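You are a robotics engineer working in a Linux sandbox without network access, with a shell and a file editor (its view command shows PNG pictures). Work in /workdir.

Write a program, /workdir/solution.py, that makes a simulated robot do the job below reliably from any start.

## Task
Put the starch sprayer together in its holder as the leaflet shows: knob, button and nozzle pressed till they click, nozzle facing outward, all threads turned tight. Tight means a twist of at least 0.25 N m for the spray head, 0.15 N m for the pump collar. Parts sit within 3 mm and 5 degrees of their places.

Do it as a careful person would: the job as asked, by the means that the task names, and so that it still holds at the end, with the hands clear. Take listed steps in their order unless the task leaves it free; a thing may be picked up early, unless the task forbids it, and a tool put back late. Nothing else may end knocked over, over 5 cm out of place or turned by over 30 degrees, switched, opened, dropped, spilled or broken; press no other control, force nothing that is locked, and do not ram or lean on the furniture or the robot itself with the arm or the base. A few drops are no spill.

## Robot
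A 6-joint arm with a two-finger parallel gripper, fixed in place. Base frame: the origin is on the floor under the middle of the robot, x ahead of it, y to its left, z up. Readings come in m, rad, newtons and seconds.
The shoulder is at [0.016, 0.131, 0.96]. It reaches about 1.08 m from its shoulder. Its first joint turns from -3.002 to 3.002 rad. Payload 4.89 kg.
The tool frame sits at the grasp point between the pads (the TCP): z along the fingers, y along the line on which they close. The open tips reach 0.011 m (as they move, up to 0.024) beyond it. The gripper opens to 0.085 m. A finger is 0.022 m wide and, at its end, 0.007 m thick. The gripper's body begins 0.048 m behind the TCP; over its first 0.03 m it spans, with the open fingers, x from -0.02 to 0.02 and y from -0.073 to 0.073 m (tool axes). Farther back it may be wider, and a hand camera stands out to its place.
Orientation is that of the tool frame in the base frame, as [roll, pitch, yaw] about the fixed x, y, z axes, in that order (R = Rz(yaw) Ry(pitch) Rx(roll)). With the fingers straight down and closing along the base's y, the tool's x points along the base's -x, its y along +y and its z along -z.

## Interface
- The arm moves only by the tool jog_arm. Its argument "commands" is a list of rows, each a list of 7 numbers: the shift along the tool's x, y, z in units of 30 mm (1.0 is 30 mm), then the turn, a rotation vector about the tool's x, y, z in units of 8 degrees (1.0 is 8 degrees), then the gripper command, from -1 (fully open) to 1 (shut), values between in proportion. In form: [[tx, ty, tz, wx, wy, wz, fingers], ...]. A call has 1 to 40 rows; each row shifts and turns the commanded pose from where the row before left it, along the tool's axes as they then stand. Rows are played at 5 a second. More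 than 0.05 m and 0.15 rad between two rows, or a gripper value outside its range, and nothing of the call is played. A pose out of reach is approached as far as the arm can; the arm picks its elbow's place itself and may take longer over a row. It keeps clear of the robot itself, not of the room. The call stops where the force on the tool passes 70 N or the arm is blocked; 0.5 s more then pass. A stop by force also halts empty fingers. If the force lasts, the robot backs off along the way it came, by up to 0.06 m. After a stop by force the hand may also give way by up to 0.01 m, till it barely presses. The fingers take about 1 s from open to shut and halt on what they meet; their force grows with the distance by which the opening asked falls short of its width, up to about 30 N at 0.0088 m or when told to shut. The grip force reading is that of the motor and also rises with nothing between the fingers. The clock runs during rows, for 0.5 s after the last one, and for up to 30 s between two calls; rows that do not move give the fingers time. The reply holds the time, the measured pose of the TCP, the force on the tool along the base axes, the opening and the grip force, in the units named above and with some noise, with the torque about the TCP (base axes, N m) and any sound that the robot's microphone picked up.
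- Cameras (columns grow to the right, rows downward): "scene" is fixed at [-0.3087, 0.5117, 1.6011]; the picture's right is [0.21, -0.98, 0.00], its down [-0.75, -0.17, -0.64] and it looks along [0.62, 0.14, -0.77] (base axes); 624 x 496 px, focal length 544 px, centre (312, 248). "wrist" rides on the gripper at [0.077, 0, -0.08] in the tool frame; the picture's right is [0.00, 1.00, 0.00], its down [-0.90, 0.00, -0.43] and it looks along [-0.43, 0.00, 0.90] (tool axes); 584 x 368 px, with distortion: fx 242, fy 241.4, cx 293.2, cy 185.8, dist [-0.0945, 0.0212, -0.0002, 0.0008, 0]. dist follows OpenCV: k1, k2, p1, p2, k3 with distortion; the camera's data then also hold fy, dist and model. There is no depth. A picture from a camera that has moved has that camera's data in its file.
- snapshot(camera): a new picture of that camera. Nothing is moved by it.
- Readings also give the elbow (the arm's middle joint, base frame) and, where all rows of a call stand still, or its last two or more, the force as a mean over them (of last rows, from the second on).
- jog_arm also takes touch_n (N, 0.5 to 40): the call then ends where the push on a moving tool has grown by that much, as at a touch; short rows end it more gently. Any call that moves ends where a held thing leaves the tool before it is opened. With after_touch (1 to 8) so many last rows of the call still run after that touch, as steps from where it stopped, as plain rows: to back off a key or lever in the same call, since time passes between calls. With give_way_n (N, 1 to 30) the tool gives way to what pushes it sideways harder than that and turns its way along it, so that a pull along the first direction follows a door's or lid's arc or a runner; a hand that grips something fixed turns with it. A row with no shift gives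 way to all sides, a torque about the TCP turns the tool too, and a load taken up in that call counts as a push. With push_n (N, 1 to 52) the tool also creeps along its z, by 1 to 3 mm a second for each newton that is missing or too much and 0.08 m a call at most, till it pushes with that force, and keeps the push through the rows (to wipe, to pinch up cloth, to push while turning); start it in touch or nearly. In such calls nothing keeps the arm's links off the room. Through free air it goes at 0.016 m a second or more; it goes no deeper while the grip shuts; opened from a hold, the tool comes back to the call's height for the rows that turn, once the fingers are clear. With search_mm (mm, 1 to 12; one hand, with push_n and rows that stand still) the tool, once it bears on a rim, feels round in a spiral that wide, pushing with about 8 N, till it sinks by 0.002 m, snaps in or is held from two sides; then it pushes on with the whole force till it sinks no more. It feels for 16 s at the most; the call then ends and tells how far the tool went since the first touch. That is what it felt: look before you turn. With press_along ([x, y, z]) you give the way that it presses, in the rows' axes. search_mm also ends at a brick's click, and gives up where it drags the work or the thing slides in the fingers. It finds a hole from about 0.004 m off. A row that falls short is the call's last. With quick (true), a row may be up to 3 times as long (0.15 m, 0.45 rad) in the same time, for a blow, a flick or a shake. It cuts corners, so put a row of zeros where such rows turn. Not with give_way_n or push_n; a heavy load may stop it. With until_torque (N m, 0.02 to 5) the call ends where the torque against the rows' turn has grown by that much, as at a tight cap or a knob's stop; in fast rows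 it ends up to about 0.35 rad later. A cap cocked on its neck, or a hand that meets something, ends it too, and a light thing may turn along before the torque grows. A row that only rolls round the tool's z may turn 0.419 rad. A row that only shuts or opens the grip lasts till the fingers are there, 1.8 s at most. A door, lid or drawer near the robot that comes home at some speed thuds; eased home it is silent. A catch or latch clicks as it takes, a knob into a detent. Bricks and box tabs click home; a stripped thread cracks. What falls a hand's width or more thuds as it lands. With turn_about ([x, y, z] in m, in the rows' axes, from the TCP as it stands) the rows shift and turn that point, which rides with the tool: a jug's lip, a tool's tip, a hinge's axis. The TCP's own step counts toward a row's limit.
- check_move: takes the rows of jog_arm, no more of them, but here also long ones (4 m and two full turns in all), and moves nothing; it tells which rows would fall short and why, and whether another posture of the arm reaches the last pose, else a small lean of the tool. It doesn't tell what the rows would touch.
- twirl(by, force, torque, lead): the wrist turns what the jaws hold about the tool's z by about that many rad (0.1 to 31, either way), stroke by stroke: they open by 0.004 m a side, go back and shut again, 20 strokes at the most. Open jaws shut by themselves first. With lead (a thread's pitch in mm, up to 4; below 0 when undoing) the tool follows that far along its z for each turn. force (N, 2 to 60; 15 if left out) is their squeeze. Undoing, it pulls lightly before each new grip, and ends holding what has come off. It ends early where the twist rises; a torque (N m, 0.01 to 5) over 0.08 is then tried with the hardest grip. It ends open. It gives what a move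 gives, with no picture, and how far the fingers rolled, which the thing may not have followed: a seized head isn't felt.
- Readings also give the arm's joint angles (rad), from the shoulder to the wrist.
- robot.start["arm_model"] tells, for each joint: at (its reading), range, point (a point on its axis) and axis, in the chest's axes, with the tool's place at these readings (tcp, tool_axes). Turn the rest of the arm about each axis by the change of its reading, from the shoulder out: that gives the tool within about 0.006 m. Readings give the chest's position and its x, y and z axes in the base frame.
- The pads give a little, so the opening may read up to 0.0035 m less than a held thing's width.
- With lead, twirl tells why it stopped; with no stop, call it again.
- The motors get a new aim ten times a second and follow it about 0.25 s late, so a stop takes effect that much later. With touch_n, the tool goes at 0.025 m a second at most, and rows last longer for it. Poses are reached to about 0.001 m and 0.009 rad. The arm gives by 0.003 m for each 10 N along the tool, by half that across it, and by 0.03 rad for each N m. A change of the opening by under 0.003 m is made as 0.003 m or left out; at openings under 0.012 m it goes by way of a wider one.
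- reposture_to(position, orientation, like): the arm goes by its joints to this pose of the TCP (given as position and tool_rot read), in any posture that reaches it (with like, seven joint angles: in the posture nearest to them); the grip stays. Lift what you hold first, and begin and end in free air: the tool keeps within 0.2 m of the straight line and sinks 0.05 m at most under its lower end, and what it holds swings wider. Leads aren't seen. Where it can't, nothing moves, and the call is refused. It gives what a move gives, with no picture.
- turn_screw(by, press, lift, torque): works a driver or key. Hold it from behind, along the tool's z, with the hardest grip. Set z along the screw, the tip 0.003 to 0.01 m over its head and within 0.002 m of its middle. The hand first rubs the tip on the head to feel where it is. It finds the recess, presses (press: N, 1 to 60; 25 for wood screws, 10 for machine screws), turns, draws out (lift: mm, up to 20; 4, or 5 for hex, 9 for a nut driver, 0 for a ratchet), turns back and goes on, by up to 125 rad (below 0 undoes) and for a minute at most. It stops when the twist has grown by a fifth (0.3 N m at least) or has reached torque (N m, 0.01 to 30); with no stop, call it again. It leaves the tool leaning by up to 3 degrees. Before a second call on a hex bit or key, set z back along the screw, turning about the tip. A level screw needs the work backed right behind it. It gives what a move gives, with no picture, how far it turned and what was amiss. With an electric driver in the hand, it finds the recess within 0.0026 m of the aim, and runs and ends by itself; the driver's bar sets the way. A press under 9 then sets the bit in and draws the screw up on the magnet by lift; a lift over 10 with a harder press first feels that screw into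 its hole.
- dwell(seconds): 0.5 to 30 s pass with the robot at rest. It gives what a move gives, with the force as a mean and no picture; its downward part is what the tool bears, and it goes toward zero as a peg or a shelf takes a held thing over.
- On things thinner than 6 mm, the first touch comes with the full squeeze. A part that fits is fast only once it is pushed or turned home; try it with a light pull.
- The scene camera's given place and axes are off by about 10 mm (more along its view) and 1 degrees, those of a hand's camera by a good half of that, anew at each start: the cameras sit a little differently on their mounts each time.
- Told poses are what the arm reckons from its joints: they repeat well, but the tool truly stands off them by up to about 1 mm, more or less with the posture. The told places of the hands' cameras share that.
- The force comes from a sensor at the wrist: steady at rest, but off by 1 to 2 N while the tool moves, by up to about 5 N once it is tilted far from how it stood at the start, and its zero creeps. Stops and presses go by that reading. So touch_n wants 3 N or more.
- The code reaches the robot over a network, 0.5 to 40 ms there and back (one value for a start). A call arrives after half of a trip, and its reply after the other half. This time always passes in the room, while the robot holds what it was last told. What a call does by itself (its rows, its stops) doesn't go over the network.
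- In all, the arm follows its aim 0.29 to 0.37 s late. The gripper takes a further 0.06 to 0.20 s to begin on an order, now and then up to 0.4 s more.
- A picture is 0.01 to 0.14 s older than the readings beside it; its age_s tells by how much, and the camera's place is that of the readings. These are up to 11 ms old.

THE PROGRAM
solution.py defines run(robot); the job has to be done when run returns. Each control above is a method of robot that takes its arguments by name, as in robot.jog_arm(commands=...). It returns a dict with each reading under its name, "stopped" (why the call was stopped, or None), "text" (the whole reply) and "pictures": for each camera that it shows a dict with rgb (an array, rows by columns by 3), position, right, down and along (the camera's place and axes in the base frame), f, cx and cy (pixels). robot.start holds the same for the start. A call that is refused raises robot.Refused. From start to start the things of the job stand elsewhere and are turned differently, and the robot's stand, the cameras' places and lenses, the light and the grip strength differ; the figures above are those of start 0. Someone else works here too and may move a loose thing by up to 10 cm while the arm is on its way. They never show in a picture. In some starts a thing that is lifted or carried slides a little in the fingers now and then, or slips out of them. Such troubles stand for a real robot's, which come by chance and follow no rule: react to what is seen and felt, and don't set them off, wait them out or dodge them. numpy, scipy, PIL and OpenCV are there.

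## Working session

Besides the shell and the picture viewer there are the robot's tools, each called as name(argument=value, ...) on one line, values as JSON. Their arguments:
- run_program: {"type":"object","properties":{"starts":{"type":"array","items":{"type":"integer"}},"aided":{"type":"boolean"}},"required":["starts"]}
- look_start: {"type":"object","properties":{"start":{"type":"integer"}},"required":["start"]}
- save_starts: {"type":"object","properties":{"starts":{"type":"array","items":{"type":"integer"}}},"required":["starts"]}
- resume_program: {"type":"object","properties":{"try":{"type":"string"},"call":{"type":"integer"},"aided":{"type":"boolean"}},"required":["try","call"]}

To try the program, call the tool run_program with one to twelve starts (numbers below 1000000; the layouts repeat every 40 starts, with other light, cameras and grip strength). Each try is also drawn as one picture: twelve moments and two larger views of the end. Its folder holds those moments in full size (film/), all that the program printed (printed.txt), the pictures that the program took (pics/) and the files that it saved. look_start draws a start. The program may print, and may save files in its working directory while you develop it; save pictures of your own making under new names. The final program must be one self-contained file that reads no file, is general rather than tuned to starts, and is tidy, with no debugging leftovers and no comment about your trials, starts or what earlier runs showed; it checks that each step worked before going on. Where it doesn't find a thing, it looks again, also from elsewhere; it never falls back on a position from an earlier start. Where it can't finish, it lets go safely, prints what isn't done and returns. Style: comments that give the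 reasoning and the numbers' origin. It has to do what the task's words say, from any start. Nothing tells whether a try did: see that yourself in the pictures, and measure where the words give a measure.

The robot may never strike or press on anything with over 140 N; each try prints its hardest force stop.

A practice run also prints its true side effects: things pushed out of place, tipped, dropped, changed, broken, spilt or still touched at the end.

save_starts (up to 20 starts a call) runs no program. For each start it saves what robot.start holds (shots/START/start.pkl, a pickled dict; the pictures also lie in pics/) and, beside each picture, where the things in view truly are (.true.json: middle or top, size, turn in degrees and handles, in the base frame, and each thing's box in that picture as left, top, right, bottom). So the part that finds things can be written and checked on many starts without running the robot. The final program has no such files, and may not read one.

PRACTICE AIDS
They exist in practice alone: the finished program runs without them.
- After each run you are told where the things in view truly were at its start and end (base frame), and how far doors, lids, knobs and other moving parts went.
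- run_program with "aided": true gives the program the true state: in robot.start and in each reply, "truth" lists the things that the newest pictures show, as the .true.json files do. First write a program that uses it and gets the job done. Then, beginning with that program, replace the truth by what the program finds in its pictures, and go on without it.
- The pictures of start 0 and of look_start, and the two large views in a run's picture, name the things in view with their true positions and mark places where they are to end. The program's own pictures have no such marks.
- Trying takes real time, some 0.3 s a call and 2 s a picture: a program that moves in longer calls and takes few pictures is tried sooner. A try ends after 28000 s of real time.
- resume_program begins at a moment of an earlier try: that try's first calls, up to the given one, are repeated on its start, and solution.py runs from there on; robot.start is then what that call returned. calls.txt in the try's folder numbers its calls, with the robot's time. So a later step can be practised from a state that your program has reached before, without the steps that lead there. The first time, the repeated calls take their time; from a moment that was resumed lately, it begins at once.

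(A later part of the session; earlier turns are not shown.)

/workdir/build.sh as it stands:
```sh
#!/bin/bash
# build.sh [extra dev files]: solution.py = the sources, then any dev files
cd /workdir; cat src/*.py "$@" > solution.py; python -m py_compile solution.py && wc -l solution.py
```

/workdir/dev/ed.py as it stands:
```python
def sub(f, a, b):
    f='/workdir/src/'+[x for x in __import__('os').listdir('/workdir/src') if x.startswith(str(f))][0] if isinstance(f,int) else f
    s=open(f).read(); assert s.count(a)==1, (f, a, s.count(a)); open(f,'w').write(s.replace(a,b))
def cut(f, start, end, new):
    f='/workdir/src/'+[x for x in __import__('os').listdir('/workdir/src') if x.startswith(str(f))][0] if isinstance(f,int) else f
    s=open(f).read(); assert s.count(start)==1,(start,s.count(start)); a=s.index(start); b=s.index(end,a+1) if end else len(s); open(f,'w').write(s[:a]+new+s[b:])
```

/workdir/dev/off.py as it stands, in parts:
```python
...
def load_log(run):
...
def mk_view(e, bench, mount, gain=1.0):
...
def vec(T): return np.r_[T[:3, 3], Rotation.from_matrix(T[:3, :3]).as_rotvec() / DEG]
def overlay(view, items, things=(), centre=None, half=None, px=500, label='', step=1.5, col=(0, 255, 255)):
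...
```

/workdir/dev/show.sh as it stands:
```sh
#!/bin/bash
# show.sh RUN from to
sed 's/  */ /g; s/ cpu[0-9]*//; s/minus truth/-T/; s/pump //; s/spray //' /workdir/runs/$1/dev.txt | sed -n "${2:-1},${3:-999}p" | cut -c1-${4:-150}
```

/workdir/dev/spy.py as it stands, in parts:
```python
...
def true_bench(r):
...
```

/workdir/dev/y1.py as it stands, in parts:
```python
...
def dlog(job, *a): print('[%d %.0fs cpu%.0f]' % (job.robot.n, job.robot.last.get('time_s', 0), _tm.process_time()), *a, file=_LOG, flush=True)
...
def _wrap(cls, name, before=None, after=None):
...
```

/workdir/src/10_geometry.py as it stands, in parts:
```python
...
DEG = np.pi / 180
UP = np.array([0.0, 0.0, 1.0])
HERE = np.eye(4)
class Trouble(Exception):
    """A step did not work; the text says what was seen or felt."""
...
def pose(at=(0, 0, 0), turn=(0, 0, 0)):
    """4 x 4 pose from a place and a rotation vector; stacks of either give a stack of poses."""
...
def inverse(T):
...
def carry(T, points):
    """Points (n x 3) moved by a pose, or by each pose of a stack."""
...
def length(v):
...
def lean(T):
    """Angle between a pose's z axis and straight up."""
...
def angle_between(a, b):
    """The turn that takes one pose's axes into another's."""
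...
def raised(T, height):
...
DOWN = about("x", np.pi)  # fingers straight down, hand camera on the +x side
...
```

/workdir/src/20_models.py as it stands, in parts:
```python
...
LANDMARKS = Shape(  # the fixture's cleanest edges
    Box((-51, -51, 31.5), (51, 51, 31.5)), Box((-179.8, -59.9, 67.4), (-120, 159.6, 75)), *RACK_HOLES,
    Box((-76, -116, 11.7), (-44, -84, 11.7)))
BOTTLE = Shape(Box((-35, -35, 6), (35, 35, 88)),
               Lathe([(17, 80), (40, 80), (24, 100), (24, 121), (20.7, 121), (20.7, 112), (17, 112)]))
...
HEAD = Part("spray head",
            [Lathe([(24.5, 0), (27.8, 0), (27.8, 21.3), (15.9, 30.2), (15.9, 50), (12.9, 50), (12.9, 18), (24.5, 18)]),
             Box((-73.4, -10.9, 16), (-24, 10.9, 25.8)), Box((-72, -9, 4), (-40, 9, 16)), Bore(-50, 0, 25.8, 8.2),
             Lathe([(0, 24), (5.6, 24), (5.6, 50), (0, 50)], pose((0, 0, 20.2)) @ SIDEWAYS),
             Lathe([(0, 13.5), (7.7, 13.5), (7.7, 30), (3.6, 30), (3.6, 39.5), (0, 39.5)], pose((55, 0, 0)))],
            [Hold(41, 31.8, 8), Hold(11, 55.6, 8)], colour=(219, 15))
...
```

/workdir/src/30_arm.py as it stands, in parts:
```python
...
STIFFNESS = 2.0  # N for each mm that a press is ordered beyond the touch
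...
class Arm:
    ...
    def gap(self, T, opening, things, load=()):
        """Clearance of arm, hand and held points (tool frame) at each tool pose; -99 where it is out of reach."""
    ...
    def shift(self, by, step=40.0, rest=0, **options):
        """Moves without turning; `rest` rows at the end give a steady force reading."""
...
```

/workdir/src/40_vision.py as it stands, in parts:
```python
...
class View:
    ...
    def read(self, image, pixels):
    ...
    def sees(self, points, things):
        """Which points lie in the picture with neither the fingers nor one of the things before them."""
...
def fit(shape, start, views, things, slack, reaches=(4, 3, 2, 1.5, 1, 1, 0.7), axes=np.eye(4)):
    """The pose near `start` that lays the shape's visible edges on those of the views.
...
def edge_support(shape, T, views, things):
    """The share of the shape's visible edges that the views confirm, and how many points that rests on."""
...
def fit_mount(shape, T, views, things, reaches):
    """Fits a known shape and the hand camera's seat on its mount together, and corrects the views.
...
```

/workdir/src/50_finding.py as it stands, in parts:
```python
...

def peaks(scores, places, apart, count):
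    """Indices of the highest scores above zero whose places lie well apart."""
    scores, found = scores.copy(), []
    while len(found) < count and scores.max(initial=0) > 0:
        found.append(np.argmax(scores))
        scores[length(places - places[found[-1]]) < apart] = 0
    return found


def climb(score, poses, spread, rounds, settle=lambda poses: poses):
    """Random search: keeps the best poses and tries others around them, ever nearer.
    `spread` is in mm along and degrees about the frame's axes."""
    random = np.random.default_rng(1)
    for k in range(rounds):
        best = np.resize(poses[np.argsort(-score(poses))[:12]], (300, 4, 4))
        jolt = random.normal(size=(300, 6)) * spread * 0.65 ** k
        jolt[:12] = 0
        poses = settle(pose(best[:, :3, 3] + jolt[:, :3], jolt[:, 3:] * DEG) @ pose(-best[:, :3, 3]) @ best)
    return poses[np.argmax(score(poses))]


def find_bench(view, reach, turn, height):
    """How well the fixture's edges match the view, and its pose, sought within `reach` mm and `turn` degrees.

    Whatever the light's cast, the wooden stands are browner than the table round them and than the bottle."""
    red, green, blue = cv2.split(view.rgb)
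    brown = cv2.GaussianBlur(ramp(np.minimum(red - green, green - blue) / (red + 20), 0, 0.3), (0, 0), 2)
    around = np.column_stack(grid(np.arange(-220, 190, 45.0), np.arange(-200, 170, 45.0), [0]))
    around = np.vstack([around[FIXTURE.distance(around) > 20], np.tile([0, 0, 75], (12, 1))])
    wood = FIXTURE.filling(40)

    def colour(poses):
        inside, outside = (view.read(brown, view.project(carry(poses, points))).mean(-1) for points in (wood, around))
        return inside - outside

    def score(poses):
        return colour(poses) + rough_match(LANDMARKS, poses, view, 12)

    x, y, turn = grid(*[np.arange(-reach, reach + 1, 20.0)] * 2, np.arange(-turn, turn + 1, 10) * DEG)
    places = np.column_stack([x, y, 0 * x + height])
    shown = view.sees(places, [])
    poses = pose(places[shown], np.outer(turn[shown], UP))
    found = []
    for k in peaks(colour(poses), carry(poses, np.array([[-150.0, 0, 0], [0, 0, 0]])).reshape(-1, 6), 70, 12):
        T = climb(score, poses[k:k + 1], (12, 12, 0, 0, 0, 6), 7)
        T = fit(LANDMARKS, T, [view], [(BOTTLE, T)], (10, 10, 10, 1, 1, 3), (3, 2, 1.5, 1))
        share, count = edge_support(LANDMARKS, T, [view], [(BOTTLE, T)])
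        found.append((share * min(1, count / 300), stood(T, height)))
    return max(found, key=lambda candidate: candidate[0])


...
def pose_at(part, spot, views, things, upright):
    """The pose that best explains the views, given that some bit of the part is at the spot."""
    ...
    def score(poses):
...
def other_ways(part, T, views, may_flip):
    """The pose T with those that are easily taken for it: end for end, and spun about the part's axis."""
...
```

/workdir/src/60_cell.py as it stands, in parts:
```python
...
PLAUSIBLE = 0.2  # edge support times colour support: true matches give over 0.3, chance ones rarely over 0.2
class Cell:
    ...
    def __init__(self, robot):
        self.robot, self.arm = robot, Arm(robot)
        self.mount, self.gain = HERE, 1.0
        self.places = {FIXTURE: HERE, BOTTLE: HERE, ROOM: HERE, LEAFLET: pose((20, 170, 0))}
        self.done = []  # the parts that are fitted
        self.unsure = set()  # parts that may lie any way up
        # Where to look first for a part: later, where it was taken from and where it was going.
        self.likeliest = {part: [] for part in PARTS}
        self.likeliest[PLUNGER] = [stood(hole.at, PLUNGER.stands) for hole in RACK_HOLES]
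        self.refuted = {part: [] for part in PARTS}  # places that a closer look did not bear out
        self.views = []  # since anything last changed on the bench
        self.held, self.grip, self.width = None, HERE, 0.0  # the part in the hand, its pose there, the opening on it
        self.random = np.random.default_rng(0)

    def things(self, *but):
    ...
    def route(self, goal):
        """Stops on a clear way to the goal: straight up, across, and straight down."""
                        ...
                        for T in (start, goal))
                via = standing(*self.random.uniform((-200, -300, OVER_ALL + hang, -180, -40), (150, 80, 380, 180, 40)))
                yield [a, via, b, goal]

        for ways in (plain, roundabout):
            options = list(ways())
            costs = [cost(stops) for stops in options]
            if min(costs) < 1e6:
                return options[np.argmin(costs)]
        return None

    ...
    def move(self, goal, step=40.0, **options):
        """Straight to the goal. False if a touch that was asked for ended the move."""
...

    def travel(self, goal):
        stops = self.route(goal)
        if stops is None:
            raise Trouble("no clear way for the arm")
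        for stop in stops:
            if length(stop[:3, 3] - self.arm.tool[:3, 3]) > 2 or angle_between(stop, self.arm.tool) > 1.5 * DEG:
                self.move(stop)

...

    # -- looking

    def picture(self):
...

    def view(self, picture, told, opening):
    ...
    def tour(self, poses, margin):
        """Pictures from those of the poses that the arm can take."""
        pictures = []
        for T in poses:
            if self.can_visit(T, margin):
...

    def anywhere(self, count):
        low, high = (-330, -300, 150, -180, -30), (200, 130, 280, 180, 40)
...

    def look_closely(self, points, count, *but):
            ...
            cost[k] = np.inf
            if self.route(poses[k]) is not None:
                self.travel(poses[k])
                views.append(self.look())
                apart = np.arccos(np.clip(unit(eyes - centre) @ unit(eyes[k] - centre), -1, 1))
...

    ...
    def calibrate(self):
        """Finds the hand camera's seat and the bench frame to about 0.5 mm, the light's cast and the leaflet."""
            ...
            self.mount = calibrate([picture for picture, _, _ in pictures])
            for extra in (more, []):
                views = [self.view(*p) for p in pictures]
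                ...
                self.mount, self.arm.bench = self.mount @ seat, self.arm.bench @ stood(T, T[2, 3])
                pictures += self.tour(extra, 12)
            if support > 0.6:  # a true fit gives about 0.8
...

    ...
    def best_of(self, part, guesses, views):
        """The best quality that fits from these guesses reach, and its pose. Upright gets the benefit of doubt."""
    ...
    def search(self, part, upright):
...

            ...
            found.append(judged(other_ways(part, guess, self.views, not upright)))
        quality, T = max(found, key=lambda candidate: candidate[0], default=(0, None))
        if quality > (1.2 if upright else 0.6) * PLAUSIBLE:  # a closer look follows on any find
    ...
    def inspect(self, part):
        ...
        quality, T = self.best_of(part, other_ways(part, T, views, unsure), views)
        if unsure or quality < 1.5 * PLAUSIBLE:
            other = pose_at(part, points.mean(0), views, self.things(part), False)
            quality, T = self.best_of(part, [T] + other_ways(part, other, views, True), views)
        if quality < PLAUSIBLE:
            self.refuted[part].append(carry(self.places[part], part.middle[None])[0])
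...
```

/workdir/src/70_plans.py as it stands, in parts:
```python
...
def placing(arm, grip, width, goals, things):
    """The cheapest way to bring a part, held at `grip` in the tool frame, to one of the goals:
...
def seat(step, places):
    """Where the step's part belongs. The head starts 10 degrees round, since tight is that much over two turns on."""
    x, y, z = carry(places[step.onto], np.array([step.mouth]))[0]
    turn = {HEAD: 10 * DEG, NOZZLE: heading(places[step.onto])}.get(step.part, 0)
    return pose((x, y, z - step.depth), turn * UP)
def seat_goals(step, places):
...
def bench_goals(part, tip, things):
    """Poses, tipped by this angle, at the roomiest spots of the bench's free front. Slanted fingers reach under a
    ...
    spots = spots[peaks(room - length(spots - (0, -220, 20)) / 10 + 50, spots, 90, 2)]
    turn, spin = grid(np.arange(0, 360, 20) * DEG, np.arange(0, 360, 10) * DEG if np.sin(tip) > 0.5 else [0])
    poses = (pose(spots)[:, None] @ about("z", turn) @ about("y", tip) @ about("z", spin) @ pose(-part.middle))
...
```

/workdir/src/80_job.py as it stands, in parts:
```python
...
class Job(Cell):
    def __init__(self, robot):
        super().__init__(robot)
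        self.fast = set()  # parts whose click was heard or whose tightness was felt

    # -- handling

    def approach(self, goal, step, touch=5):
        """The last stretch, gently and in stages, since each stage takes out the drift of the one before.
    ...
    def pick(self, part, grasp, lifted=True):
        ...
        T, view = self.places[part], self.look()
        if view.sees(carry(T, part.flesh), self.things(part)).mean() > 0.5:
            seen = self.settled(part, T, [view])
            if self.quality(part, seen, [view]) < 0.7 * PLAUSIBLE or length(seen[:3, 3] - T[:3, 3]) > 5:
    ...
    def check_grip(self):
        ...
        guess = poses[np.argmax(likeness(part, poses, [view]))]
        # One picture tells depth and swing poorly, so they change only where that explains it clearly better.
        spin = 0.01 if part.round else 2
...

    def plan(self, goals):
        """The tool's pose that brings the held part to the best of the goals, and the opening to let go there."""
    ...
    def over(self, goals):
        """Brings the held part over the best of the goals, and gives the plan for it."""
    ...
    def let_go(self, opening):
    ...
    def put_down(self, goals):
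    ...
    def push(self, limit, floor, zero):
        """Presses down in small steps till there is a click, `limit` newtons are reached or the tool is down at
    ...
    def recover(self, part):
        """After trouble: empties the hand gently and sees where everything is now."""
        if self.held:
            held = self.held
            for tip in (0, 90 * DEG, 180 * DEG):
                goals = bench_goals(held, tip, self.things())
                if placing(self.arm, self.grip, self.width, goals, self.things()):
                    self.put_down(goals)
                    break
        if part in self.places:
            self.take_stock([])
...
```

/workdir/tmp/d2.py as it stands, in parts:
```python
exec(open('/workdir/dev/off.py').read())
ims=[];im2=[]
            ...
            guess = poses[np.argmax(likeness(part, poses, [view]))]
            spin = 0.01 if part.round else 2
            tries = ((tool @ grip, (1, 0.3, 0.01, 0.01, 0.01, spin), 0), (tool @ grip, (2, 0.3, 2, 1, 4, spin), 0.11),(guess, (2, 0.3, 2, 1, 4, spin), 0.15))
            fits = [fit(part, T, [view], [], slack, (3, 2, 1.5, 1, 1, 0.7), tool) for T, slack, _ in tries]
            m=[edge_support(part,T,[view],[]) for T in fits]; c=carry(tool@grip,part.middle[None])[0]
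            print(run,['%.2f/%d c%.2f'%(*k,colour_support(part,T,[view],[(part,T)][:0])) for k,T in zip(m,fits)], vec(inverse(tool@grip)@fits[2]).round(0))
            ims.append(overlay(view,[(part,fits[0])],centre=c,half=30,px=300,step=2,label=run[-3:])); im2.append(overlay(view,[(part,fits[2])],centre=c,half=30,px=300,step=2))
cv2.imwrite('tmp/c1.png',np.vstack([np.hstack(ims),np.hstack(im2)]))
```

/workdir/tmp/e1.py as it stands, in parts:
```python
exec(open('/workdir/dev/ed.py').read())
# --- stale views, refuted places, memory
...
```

View /workdir/tmp/c1.png

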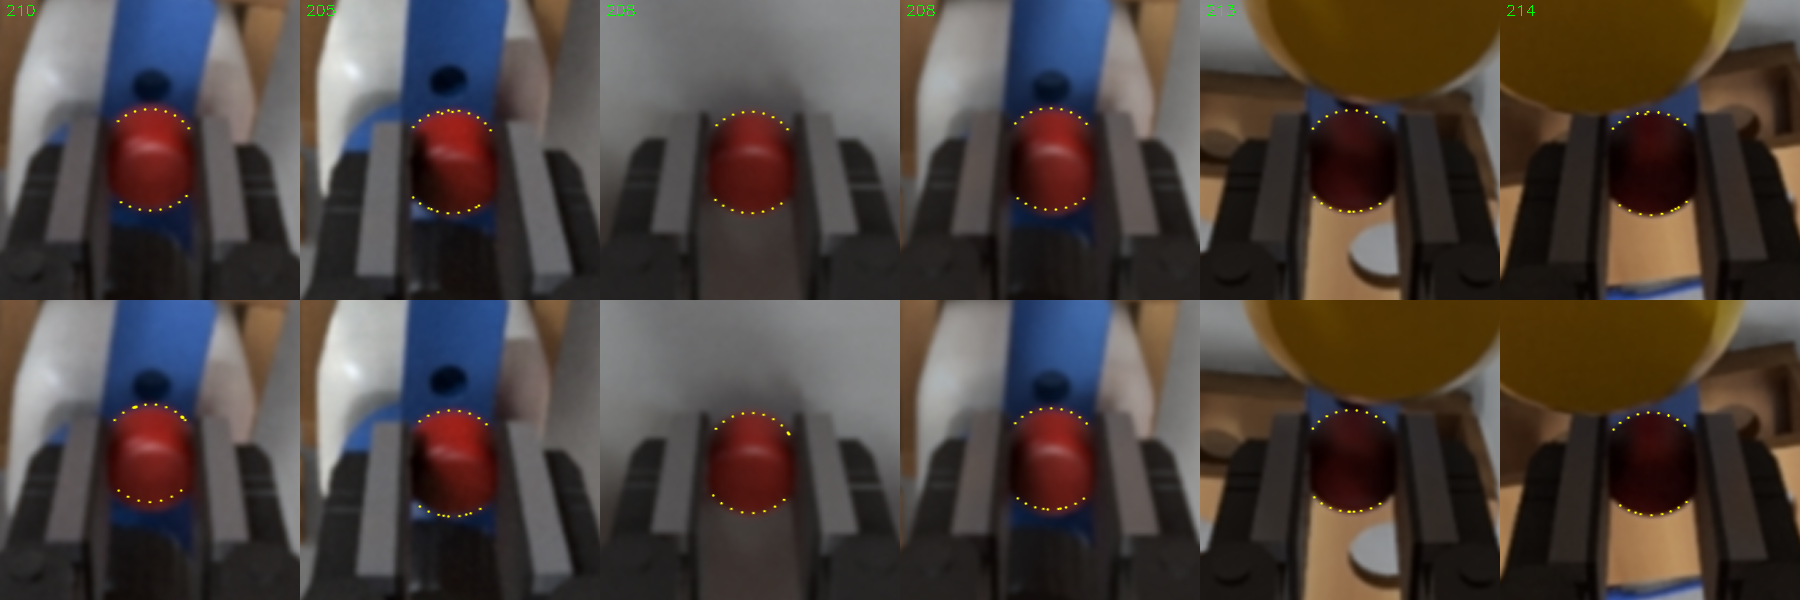

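```bash
cd /workdir; cat > tmp/e2.py <<'EOF'
exec(open('/workdir/dev/ed.py').read())
# --- in-hand check: few points prove little
cut(80, '''        # One picture tells depth and swing poorly''', '    def plan(self', '''        spin = 0.01 if part.round else 2
        tries = ((tool @ self.grip, (1, 0.3, 0.01, 0.01, 0.01, spin), 0),
                 (tool @ self.grip, (2, 0.3, 2, 1, 4, spin), 1), (guess, (2, 0.3, 2, 1, 4, spin), 1.3))
        found = []
        for T, slack, doubt in tries:
            T = fit(part, T, [view], [], slack, (3, 2, 1.5, 1, 1, 0.7), tool)
            share, count = edge_support(part, T, [view], [])
            # One picture tells depth and swing poorly. They change only where that explains it better than chance
            # would, which goes with the root of the number of edge points in sight.
            found.append((share - doubt * 1.3 / np.sqrt(count + 1), T))
        self.grip = inverse(tool) @ best(found)[1]

''')
sub(50, '''def peaks(scores''', '''def best(candidates):
    """Of (score, pose) pairs, the one that scores highest."""
    return max(candidates, key=lambda candidate: candidate[0], default=(0, None))


def peaks(scores''')
sub(50, '''    return max(found, key=lambda candidate: candidate[0])''', '''    return best(found)''')
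sub(50, '''        best = np.resize(poses[np.argsort(-score(poses))[:12]], (300, 4, 4))''', '''        kept = np.resize(poses[np.argsort(-score(poses))[:12]], (300, 4, 4))''')
sub(50, '''pose(best[:, :3, 3] + jolt[:, :3], jolt[:, 3:] * DEG) @ pose(-best[:, :3, 3]) @ best)''', '''pose(kept[:, :3, 3] + jolt[:, :3], jolt[:, 3:] * DEG) @ pose(-kept[:, :3, 3]) @ kept)''')
sub(60, '''        quality, T = max(found, key=lambda candidate: candidate[0], default=(0, None))''', '''        quality, T = best(found)''')
s=open('/workdir/src/70_plans.py').read()
import re
s=re.sub(r'\bbest\b(?! reaching)', 'chosen', s); open('/workdir/src/70_plans.py','w').write(s)
# --- never open the jaws on a held part
cut(80, '''        if self.held:
            held = self.held''', '''        if part in self.places:''', '''        if self.held:
            for tip in (0, 90 * DEG, 180 * DEG, lean(DOWN @ self.grip)):  # the last is just as it hangs
                goals = bench_goals(self.held, tip, self.things())
                if placing(self.arm, self.grip, self.width, goals, self.things()):
                    break
            self.put_down(goals)
''')
sub(70, '''if np.sin(tip) > 0.5 else [0])''', '''if np.sin(tip) > 0.01 else [0])''')
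sub(70, '''The head starts 10 degrees round, since''', '''The head starts 11.5 degrees round, since''')
sub(70, '''{HEAD: 10 * DEG,''', '''{HEAD: 11.5 * DEG,''')
# --- one route, followed as found
cut(60, '    def travel(self, goal):', '    # -- looking', '''    def visit(self, goal):
        """Goes to the goal by a clear way. False if there is none."""
        stops = self.route(goal)
        for stop in stops:
            if length(stop[:3, 3] - self.arm.tool[:3, 3]) > 2 or angle_between(stop, self.arm.tool) > 1.5 * DEG:
                self.move(stop)
        return bool(stops)

    def travel(self, goal):
        if not self.visit(goal):
            raise Trouble("no clear way for the arm")

''')
sub(60, '''                return options[np.argmin(costs)]
        return None''', '''                return options[np.argmin(costs)]
        return []''')
cut(60, '''        pictures = []
        for T in poses:''', '    def anywhere', '''        roomy = self.arm.gap(np.array(poses), self.arm.opening, self.things()) > margin
        return [self.picture() for T, fine in zip(poses, roomy) if fine and self.visit(T)]

''')
sub(60, '''            for extra in (more, []):''', '''            for again in (False, True):''')
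sub(60, '''                pictures += self.tour(extra, 12)''', '''                if not again:
                    pictures += self.tour(more, 12)''')
sub(60, '''            if self.route(poses[k]) is not None:
                self.travel(poses[k])
''', '''            if self.visit(poses[k]):
''')
# --- less evidence needed where it was expected
sub(60, '''        if unsure or quality < 1.5 * PLAUSIBLE:
            other = pose_at(part, points.mean(0), views, self.things(part), False)
            quality, T = self.best_of(part, [T] + other_ways(part, other, views, True), views)
''', '''        quality *= 1 if unsure else 1.5  # just as it was expected, less evidence will do
        if unsure or quality < 2 * PLAUSIBLE:
            other = pose_at(part, points.mean(0), views, self.things(part), False)
            quality, T = best([(quality, T), self.best_of(part, other_ways(part, other, views, True), views)])
''')
sub(80, '''        if view.sees(carry(T, part.flesh), self.things(part)).mean() > 0.5:
''', '''        confirmed = any(length(T[:3, 3] - other) < 2 for other in self.doubted)
        if view.sees(carry(T, part.flesh), self.things(part)).mean() > 0.5 and not confirmed:
''')
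sub(80, '''                self.views = []
                raise Trouble(f"the {part.name} is not under''', '''                self.views = []
                self.doubted.append(T[:3, 3])
                raise Trouble(f"the {part.name} is not under''')
sub(80, '''whose tightness was felt
''', '''whose tightness was felt
        self.doubted = []  # places where the last look before a grip failed; found there again, a part is there
''')
EOF
python tmp/e2.py; cat > dev/t3.py <<'EOF'
# experiment: aim errors + the built-in spiral search
_rng = np.random.default_rng(int(_tm.time() * 1000) % 100000)
def _insert(self, step):
    arm, part, goals = self.arm, step.part, seat_goals(step, self.places)
    short = step.depth
    tool, opening = self.over(goals)
    end = (tool @ self.grip)[2, 3] - seat(step, self.places)[2, 3]
    arm.shift((0, 0, 0), rest=3)
    zero, clicks = arm.force[2], arm.clicks
    for radius in (2.2, 0, 1, 1, 1):
        bearing = _rng.uniform(0, 6.3)
        aim = pose((radius * np.cos(bearing), radius * np.sin(bearing), -end)) @ tool
        for _ in range(2): self.move(raised(aim, short + 3), 3)
        self.approach(raised(aim, max(end - 1, step.rests - 2)), 1, touch=4)
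        short = arm.tool[2, 3] - aim[2, 3]
        if short < max(end, step.rests) + 2.5 or arm.clicks > clicks: break
        for k in range(2):
            t0 = self.robot.last['time_s']
            arm.shift((0, 0, 0), rest=3, push_n=5, search_mm=4, press_along=(-arm.tool[2, :3]).tolist())
            short = arm.tool[2, 3] - aim[2, 3]
            dlog(self, '  SEARCH', part.name, '%.1fs' % (self.robot.last['time_s'] - t0), 'short %.1f' % short, 'part', (arm.tool @ self.grip)[:3, 3].round(1), 'F', arm.force.round(1), arm.stopped)
            if short < max(end, step.rests) + 2.5 or arm.clicks > clicks: break
        if short < max(end, step.rests) + 2.5 or arm.clicks > clicks: break
        arm.shift(4 * UP)
    else:
        raise SystemError('caught')
    if step.clicks:
        if arm.clicks > clicks or self.push(30, tool[2, 3] - (4 if end < 1 else 1), zero): self.fast.add(part)
    else:
        arm.shift(UP * max(0, arm.force[2] - zero - 1) / STIFFNESS)
    self.let_go(opening)
    self.places[part] = raised(seat(step, self.places), step.rests * (part not in self.fast and not step.clicks))
Job.insert = _insert
_wrap(Job, 'insert', lambda j, *a: dlog(j, 'insert'), None)
EOF
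./build.sh dev/spy.py dev/y1.py dev/t3.py
```

```text
1796 solution.py
```

run_program(starts=[227,228,235], aided=true)

```text
start 227: the program ran to its end; ended at 913 s after 568 calls; force stops 0; side effects: none; picture: runs/024_start227/film.png
truly, at the start (base frame, m): dip tube middle [0.431, 0.64, 0.791], turned 138.0 degrees; sealing ring middle [0.305, 0.625, 0.756], turned 0.0 degrees; pump barrel middle [0.094, 0.839, 0.785], turned -145.0 degrees; pump plunger middle [0.045, 0.83, 0.8], turned 0.0 degrees; spray head middle [0.21, 0.852, 0.765], turned -178.0 degrees; pump collar middle [0.186, 0.584, 0.749], turned -79.0 degrees; pump knob middle [0.341, 0.798, 0.75], turned -27.0 degrees; thumb button middle [0.204, 0.522, 0.749], turned 130.0 degrees; spray nozzle middle [0.142, 0.492, 0.75], turned -21.0 degrees; blue plug middle [-0.08, 0.776, 0.746], turned 0.0 degrees; starch bottle middle [0.195, 0.71, 0.803], turned 0.0 degrees; brown lead middle [-0.18, 0.703, 0.743]; brown plug middle [-0.146, 0.776, 0.746], turned 0.0 degrees; yellow lead middle [-0.305, 0.704, 0.743]; yellow plug middle [-0.271, 0.776, 0.746], turned 0.0 degrees
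truly, at the end (base frame, m): spray head middle [0.19, 0.709, 0.867], turned 2.0 degrees; pump collar middle [0.195, 0.709, 0.889], turned -90.0 degrees; pump knob middle [0.196, 0.71, 0.919], turned -9.0 degrees; thumb button middle [0.145, 0.707, 0.87], turned 100.0 degrees; spray nozzle middle [0.255, 0.712, 0.883], turned 3.0 degrees; starch bottle middle [0.195, 0.709, 0.803], turned 0.0 degrees; blue plug middle [-0.08, 0.776, 0.746], turned 0.0 degrees; leaflet middle [0.24, 1.017, 0.873], turned 0.0 degrees; brown plug middle [-0.146, 0.776, 0.746], turned 0.0 degrees; brown lead middle [-0.18, 0.703, 0.743]
the dip tube is fitted
the sealing ring is fitted
the spray head is fitted
the pump barrel is not where it was thought to be
the pump barrel is not where it was thought to be
the pump barrel is fitted
the pump plunger is fitted
the pump collar is fitted
the pump knob is fitted
the thumb button is fitted
the spray nozzle is fitted
the sprayer is put together
cpu 56 s, 568 calls, 92 pictures

start 228: the program ran to its end; ended at 100 s after 64 calls; force stops 0; side effects: none; picture: runs/024_start228/film.png
truly, at the start (base frame, m): dip tube middle [0.222, 0.458, 0.791], turned -118.0 degrees; sealing ring middle [0.305, 0.575, 0.756], turned 0.0 degrees; pump barrel middle [0.342, 0.492, 0.785], turned -65.0 degrees; pump plunger middle [0.045, 0.78, 0.8], turned 0.0 degrees; spray head middle [0.188, 0.78, 0.765], turned -23.0 degrees; pump collar middle [0.413, 0.707, 0.749], turned -96.0 degrees; pump knob middle [0.341, 0.643, 0.75], turned 150.0 degrees; thumb button middle [0.025, 0.86, 0.749], turned -100.0 degrees; spray nozzle middle [0.166, 0.523, 0.75], turned -73.0 degrees; brown lead middle [-0.18, 0.653, 0.743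]; brown plug middle [-0.146, 0.726, 0.746], turned 0.0 degrees; yellow lead middle [-0.305, 0.654, 0.743]; blue plug middle [-0.08, 0.726, 0.746], turned 0.0 degrees; brown plug middle [-0.214, 0.726, 0.746], turned 0.0 degrees; yellow plug middle [-0.271, 0.726, 0.746], turned 0.0 degrees
truly, at the end (base frame, m): dip tube middle [0.222, 0.458, 0.791], turned -118.0 degrees; sealing ring middle [0.305, 0.575, 0.756], turned 0.0 degrees; pump barrel middle [0.342, 0.492, 0.785], turned -65.0 degrees; pump plunger middle [0.045, 0.78, 0.8], turned 0.0 degrees; spray head middle [0.188, 0.78, 0.765], turned -23.0 degrees; pump collar middle [0.413, 0.707, 0.749], turned -96.0 degrees; pump knob middle [0.341, 0.643, 0.75], turned 150.0 degrees; thumb button middle [0.025, 0.86, 0.749], turned -100.0 degrees; spray nozzle middle [0.166, 0.523, 0.75], turned -73.0 degrees; starch bottle middle [0.195, 0.66, 0.803], turned 0.0 degrees; blue plug middle [-0.08, 0.726, 0.746], turned 0.0 degrees; leaflet middle [0.215, 0.979, 0.873], turned 0.0 degrees; brown plug middle [-0.146, 0.726, 0.746], turned 0.0 degrees; brown lead middle [-0.18, 0.653, 0.743]
the hand camera's pictures do not agree
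not done: dip tube, sealing ring, spray head, pump barrel, pump plunger, pump collar, pump knob, thumb button, spray nozzle
cpu 12 s, 64 calls, 22 pictures

start 235: the program ran to its end; ended at 1798 s after 1161 calls; force stops 0; side effects: none; picture: runs/024_start235/film.png
truly, at the start (base frame, m): dip tube middle [0.485, 0.338, 0.791], turned 84.0 degrees; sealing ring middle [0.658, 0.156, 0.756], turned -45.0 degrees; pump barrel middle [0.592, 0.232, 0.785], turned -12.0 degrees; pump plunger middle [0.619, 0.485, 0.8], turned -45.0 degrees; spray head middle [0.781, 0.267, 0.765], turned -160.0 degrees; pump collar middle [0.895, 0.211, 0.749], turned 0.0 degrees; pump knob middle [0.576, 0.061, 0.75], turned -142.0 degrees; thumb button middle [0.747, 0.105, 0.749], turned -43.0 degrees; spray nozzle middle [0.695, 0.448, 0.75], turned 48.0 degrees; starch bottle middle [0.64, 0.294, 0.803], turned -45.0 degrees; brown lead middle [0.37, 0.554, 0.743]; blue plug middle [0.492, 0.535, 0.746], turned -45.0 degrees
truly, at the end (base frame, m): spray head middle [0.636, 0.299, 0.867], turned -46.0 degrees; pump collar middle [0.64, 0.295, 0.889], turned 5.0 degrees; pump knob middle [0.639, 0.294, 0.919], turned -111.0 degrees; thumb button middle [0.605, 0.331, 0.87], turned -43.0 degrees; spray nozzle middle [0.488, 0.115, 0.748], turned 177.0 degrees; starch bottle middle [0.64, 0.295, 0.803], turned -45.0 degrees; leaflet middle [0.866, 0.463, 0.873], turned -45.0 degrees; blue plug middle [0.492, 0.535, 0.746], turned -45.0 degrees; brown plug middle [0.445, 0.581, 0.746], turned -45.0 degrees; brown lead middle [0.37, 0.554, 0.743]
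the dip tube is fitted
the sealing ring is fitted
the spray head left the fingers
the spray head is fitted
the pump barrel is fitted
the pump plunger is fitted
the pump collar is fitted
the pump knob is fitted
the thumb button is fitted
as it sits in the hand, the spray nozzle can't be put there
the spray nozzle left the fingers
the jaws shut to 20 mm on the spray nozzle, not to 28 mm
the jaws shut to 19 mm on the spray nozzle, not to 28 mm
the jaws shut to 20 mm on the spray nozzle, not to 28 mm
the jaws shut to 19 mm on the spray nozzle, not to 28 mm
the jaws shut to 19 mm on the spray nozzle, not to 28 mm
the jaws shut to 19 mm on the spray nozzle, not to 28 mm
the jaws shut to 20 mm on the spray nozzle, not to 28 mm
the jaws shut to 20 mm on the spray nozzle, not to 28 mm
moving the spray nozzle to a free spot
the spray nozzle is not where it was thought to be
moving the spray nozzle to a free spot
the jaws shut to 19 mm on the spray nozzle, not to 28 mm
the jaws shut to 20 mm on the spray nozzle, not to 28 mm
the spray nozzle would not go home
not done: spray nozzle
cpu 143 s, 1161 calls, 214 pictures
```

```bash
cd /workdir; grep -h SEARCH runs/024_*/dev.txt | sed 's/  */ /g; s/ cpu[0-9]*//; s/pump //; s/spray //' | cut -c1-230; dev/show.sh 024_start228; dev/show.sh 024_start227 | grep -A3 -B2 "TROUBLE" | cut -c1-170
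```

```text
[72 114s] SEARCH dip tube 7.4s short 16.2 part [-1. -2.8 27. ] F [ 0.2 -0.2 2.2] stopped in row 3: it sank and bears again, or is held from two sides; the commanded pose is now the measured one
[155 216s] SEARCH head 6.5s short 7.9 part [ -0.5 -2.1 110.6] F [-0.5 0. 3.5] stopped in row 3: it sank and bears again, or is held from two sides; the commanded pose is now the measured one
[370 597s] SEARCH collar 17.2s short 11.6 part [1.000e-01 1.400e+00 1.522e+02] F [-1.4 -0.2 5.2] 
[371 604s] SEARCH collar 7.2s short 5.4 part [ 0.2 -0.7 146. ] F [-0.1 -1. 4.8] stopped in row 3: it sank and bears again, or is held from two sides; the commanded pose is now the measured one
[426 746s] SEARCH knob 13.2s short 0.6 part [ 0.8 0.3 169.3] F [-0.8 -0.5 4.9] stopped in row 3: it sank and bears again, or is held from two sides; the commanded pose is now the measured one
[72 116s] SEARCH dip tube 8.3s short 12.1 part [-0.6 1.2 23.4] F [ 0. -0. 2.5] stopped in row 3: it sank and bears again, or is held from two sides; the commanded pose is now the measured one
[204 293s] SEARCH head 6.0s short 8.6 part [ -0.6 2.1 110.9] F [-0.1 -0.8 3.5] stopped in row 3: it sank and bears again, or is held from two sides; the commanded pose is now the measured one
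[261 436s] SEARCH barrel 18.0s short 9.3 part [ 2.7 -1.5 73.6] F [0.2 0. 2.6] 
[262 453s] SEARCH barrel 17.8s short 2.7 part [-0.2 -1.7 67. ] F [-0.7 0.6 4.8] 
[347 588s] SEARCH collar 12.2s short 5.9 part [ -0.4 -0.4 146.2] F [-0.9 0.5 3. ] stopped in row 3: it sank and bears again, or is held from two sides; the commanded pose is now the measured one
[403 735s] SEARCH knob 9.6s short 1.2 part [ 2.4 1. 169.1] F [-0.7 -0.3 3.7] stopped in row 3: it sank and bears again, or is held from two sides; the commanded pose is now the measured one
[451 800s] SEARCH thumb button 4.9s short 1.4 part [-49.4 0.8 121.7] F [-1.2 -0.3 3.2] stopped in row 3: it sank and bears again, or is held from two sides; the commanded pose is now the measured one
[5 10s] bench 205.7 664.1 740.0 0.0 0.0 -0.1
[63 96s] calibrate TROUBLE the hand camera's pictures do not agree
[63 96s] recover
[182 304s] bottle -0.4 -1.4 0.7 -0.1 -0.3 0.0 true [ 0.9 -1.5 63.6]
[182 304s] inspect head -0.4 -0.6 101.9 0.5 0.3 3.5 q 0.57 | -T [-0.6 0.3 -0.7] tilt 1/0 yaw 4/4
[192 316s] inspect TROUBLE the barrel is not where it was thought to be
[192 316s] recover
[212 341s] stock 8 barrel:-2,-153,92/161
[227 365s] inspect TROUBLE the barrel is not where it was thought to be
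[227 365s] recover
[247 389s] stock 9 barrel:-82,133,3/12
[262 414s] inspect barrel -99.9 129.2 0.0 0.0 -0.0 -134.3 q 0.16 | -T [ 0.3 1.7 -0.1] tilt 0/0 yaw -134/-145
```

```bash
cd /workdir; dev/show.sh 024_start235 | grep -n "nozzle" | head -1; dev/show.sh 024_start235 | awk '/inspect nozzle/{f=1} f' | head -40 | cut -c1-150
```

```text
104:[476 830s] inspect nozzle -68.9 143.8 -0.0 0.0 -0.0 94.0 q 0.67 | -T [-0.5 -0.5 -0.6] tilt 0/0 yaw 94/93
[476 830s] inspect nozzle -68.9 143.8 -0.0 0.0 -0.0 94.0 q 0.67 | -T [-0.5 -0.5 -0.6] tilt 0/0 yaw 94/93
[476 830s] pick nozzle tilt 0 cost 3.5 open 36 w 18
[484 844s] approach True [-0.2 -0.2 -0.7] F [-0.6 -0.1 -0.9]
[487 848s] held 18.7
[487 848s] insert
[492 855s] grip change [-3.5 0.1 4.5] [ 0.1 -45.9 0.1] | -T [-1.6 -2.1 -5.6] tilt 46/1 yaw -12/23
[492 855s] insert TROUBLE as it sits in the hand, the nozzle can't be put there
[492 855s] recover
[492 855s] put_down
[497 860s] grip change [0.4 0.1 0. ] [ 0. -0. 0.6] | -T [-3.1 -4.4 -1.7] tilt 1/47 yaw -1/18
[500 864s] approach True [0.4 0.3 0. ] F [-0.2 0.6 1.3] part [ -84.4 -249.7 -1. ]
[522 891s] stock 6 nozzle:-84,-250,-1/0
[537 910s] inspect nozzle -85.6 -250.3 8.0 -30.5 44.5 19.8 q 0.59 | -T [-0.8 -0.8 -0.2] tilt 54/53 yaw 9/10
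[537 910s] pick nozzle tilt 54 cost 5.7 open 36 w 18
[545 920s] approach True [0. 0.6 0.5] F [ 0.4 -0.1 0.7]
[550 930s] pick TROUBLE the nozzle left the fingers
[550 930s] recover
[570 956s] stock 6 nozzle:-146,-267,11/89
[585 977s] inspect nozzle -146.0 -267.7 10.8 -65.7 67.9 -43.3 q 0.66 | -T [-1. -0.4 0.1] tilt 91/90 yaw -74/-74
[585 977s] pick nozzle tilt 22 cost 10.8 open 46 w 28
[593 989s] approach True [-0.2 0.8 -0.6] F [-0.4 -0.1 -0.3]
[596 994s] pick TROUBLE the jaws shut to 20 mm on the nozzle, not to 28 mm
[596 994s] recover
[617 1021s] stock 6 nozzle:-146,-268,11/91
[632 1041s] inspect nozzle -144.3 -268.5 10.4 -63.8 70.7 -46.1 q 0.63 | -T [-0.8 -0.6 -0.4] tilt 92/90 yaw -78/-78
[632 1041s] pick nozzle tilt 22 cost 10.9 open 46 w 28
[640 1053s] approach True [ 0.3 -0.3 0.7] F [-0.7 -0. -0.2]
[643 1057s] pick TROUBLE the jaws shut to 19 mm on the nozzle, not to 28 mm
[643 1057s] recover
[663 1084s] stock 6 nozzle:-145,-269,10/92
[678 1103s] inspect nozzle -144.1 -270.5 10.1 -60.4 73.9 -51.6 q 0.60 | -T [-0.9 0.5 -0.5] tilt 91/90 yaw -85/-84
[678 1103s] pick nozzle tilt 21 cost 11.0 open 46 w 28
[686 1115s] approach True [-0.1 -0.8 -0.1] F [-0.8 -0.4 0. ]
[689 1120s] pick TROUBLE the jaws shut to 20 mm on the nozzle, not to 28 mm
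[689 1120s] recover
[709 1146s] stock 6 nozzle:-144,-271,10/91
[724 1165s] inspect nozzle -143.6 -273.8 10.5 -57.4 77.9 -55.4 q 0.61 | -T [-0.8 0.3 -0.3] tilt 92/90 yaw -90/-90
[724 1165s] pick nozzle tilt 22 cost 11.0 open 46 w 28
[732 1177s] approach True [0.5 0.5 0.1] F [-0.9 -0.8 0.3]
[735 1182s] pick TROUBLE the jaws shut to 19 mm on the nozzle, not to 28 mm
```

```bash
cd /workdir; export OMP_NUM_THREADS=1 OPENBLAS_NUM_THREADS=1; python tmp/d2.py nozzle 024_start235 024_start227 023_start205 023_start208; cat > tmp/f1.py <<'EOF'
exec(open('/workdir/dev/off.py').read())
L=load_log('runs/'+sys.argv[1]); bench=true_bench(L[0]); W=[e for e in L if e['tag'].startswith('calibrate')]
print(len(W), vec(bench))
for n in (6,9,15,len(W)):
    mount=calibrate([e['pic'] for e in W[:n]]); V=[mk_view(e,bench,mount) for e in W[:n]]
    T,seat=fit_mount(LANDMARKS,HERE,V,[(BOTTLE,HERE)],(5,4,3,2,1.5,1,.7,.7))
    print(n,vec(mount),vec(mount@seat),vec(T),edge_support(LANDMARKS,T,V,[(BOTTLE,T)]))
print([round(edge_support(LANDMARKS,T,[v],[(BOTTLE,T)])[0],2) for v in V])
ims=[overlay(v,[(LANDMARKS,T)],[(BOTTLE,T)],px=584,step=5) for v in V[:4]]
cv2.imwrite('tmp/c2.png',np.vstack([np.hstack(ims[:2]),np.hstack(ims[2:4])]))
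EOF
python tmp/f1.py 024_start228
```

```text
024_start235 ['0.10/45 c0.76', '0.20/48 c0.76', '0.31/66 c0.79'] [  9.   8.  -4.  29. -35.  -0.]
024_start235 ['0.31/68 c0.84', '0.31/67 c0.84', '0.40/76 c0.84'] [ -3.  -2. -11.  -2.   2.  -0.]
024_start235 ['0.76/74 c0.69', '0.78/75 c0.69', '0.63/80 c0.70'] [ 2.  5. -2.  1. -0. -1.]
024_start235 ['0.66/49 c0.84', '0.69/49 c0.84', '0.60/49 c0.84'] [ 1.  0. -1. -0.  0.  1.]
024_start235 ['0.54/58 c0.26', '0.59/57 c0.26', '0.44/77 c0.31'] [ -0.  -0.  -2. -17.  10.   0.]
024_start227 ['0.18/51 c0.85', '0.27/51 c0.86', '0.29/80 c0.86'] [ 12.  -4.  -9. -18. -49.   0.]
023_start205 ['0.48/53 c0.49', '0.59/54 c0.49', '0.39/74 c0.49'] [-10.  -4.   1. -13.  36.  -0.]
023_start208 ['0.51/52 c0.86', '0.51/52 c0.85', '0.48/72 c0.84'] [ -2.   1.   5. -10. -27.  -1.]
19 [195. 660. 740.   0.   0.   0.]
6 [ 7.47  2.33 -8.96  0.49  0.46 -0.03] [ 8.6   1.61 -8.98  0.3   0.34  0.03] [ 0.41 -0.43 -0.09 -0.08 -0.21  0.02] (np.float64(0.8258629884006292), 1507)
9 [ 7.76  2.94 -9.33  0.5   0.42  0.02] [ 7.51  2.62 -8.88  0.45  0.52  0.11] [ 0.28 -0.32 -0.02 -0.01 -0.02 -0.03] (np.float64(0.8153440085872816), 2202)
15 [ 7.63  2.64 -9.19  0.47  0.44  0.06] [ 7.55  2.75 -8.9   0.48  0.5   0.07] [ 0.25 -0.33 -0.2  -0.04  0.01  0.03] (np.float64(0.8281363416685987), 3135)
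19 [ 7.84  2.67 -9.13  0.47  0.41  0.07] [ 7.79  2.63 -9.    0.44  0.45  0.07] [ 0.28 -0.39 -0.09 -0.04 -0.03 -0.  ] (np.float64(0.8320595213056762), 3891)
[np.float64(0.74), np.float64(0.79), np.float64(0.8), np.float64(0.78), np.float64(0.76), np.float64(0.88), np.float64(0.79), np.float64(0.8), np.float64(0.72), np.float64(0.84), np.float64(0.81), np.float64(0.8), np.float64(0.0), np.float64(0.74), np.float64(0.85), np.float64(0.84), np.float64(0.61), np.float64(0.87), np.float64(0.71)]
```

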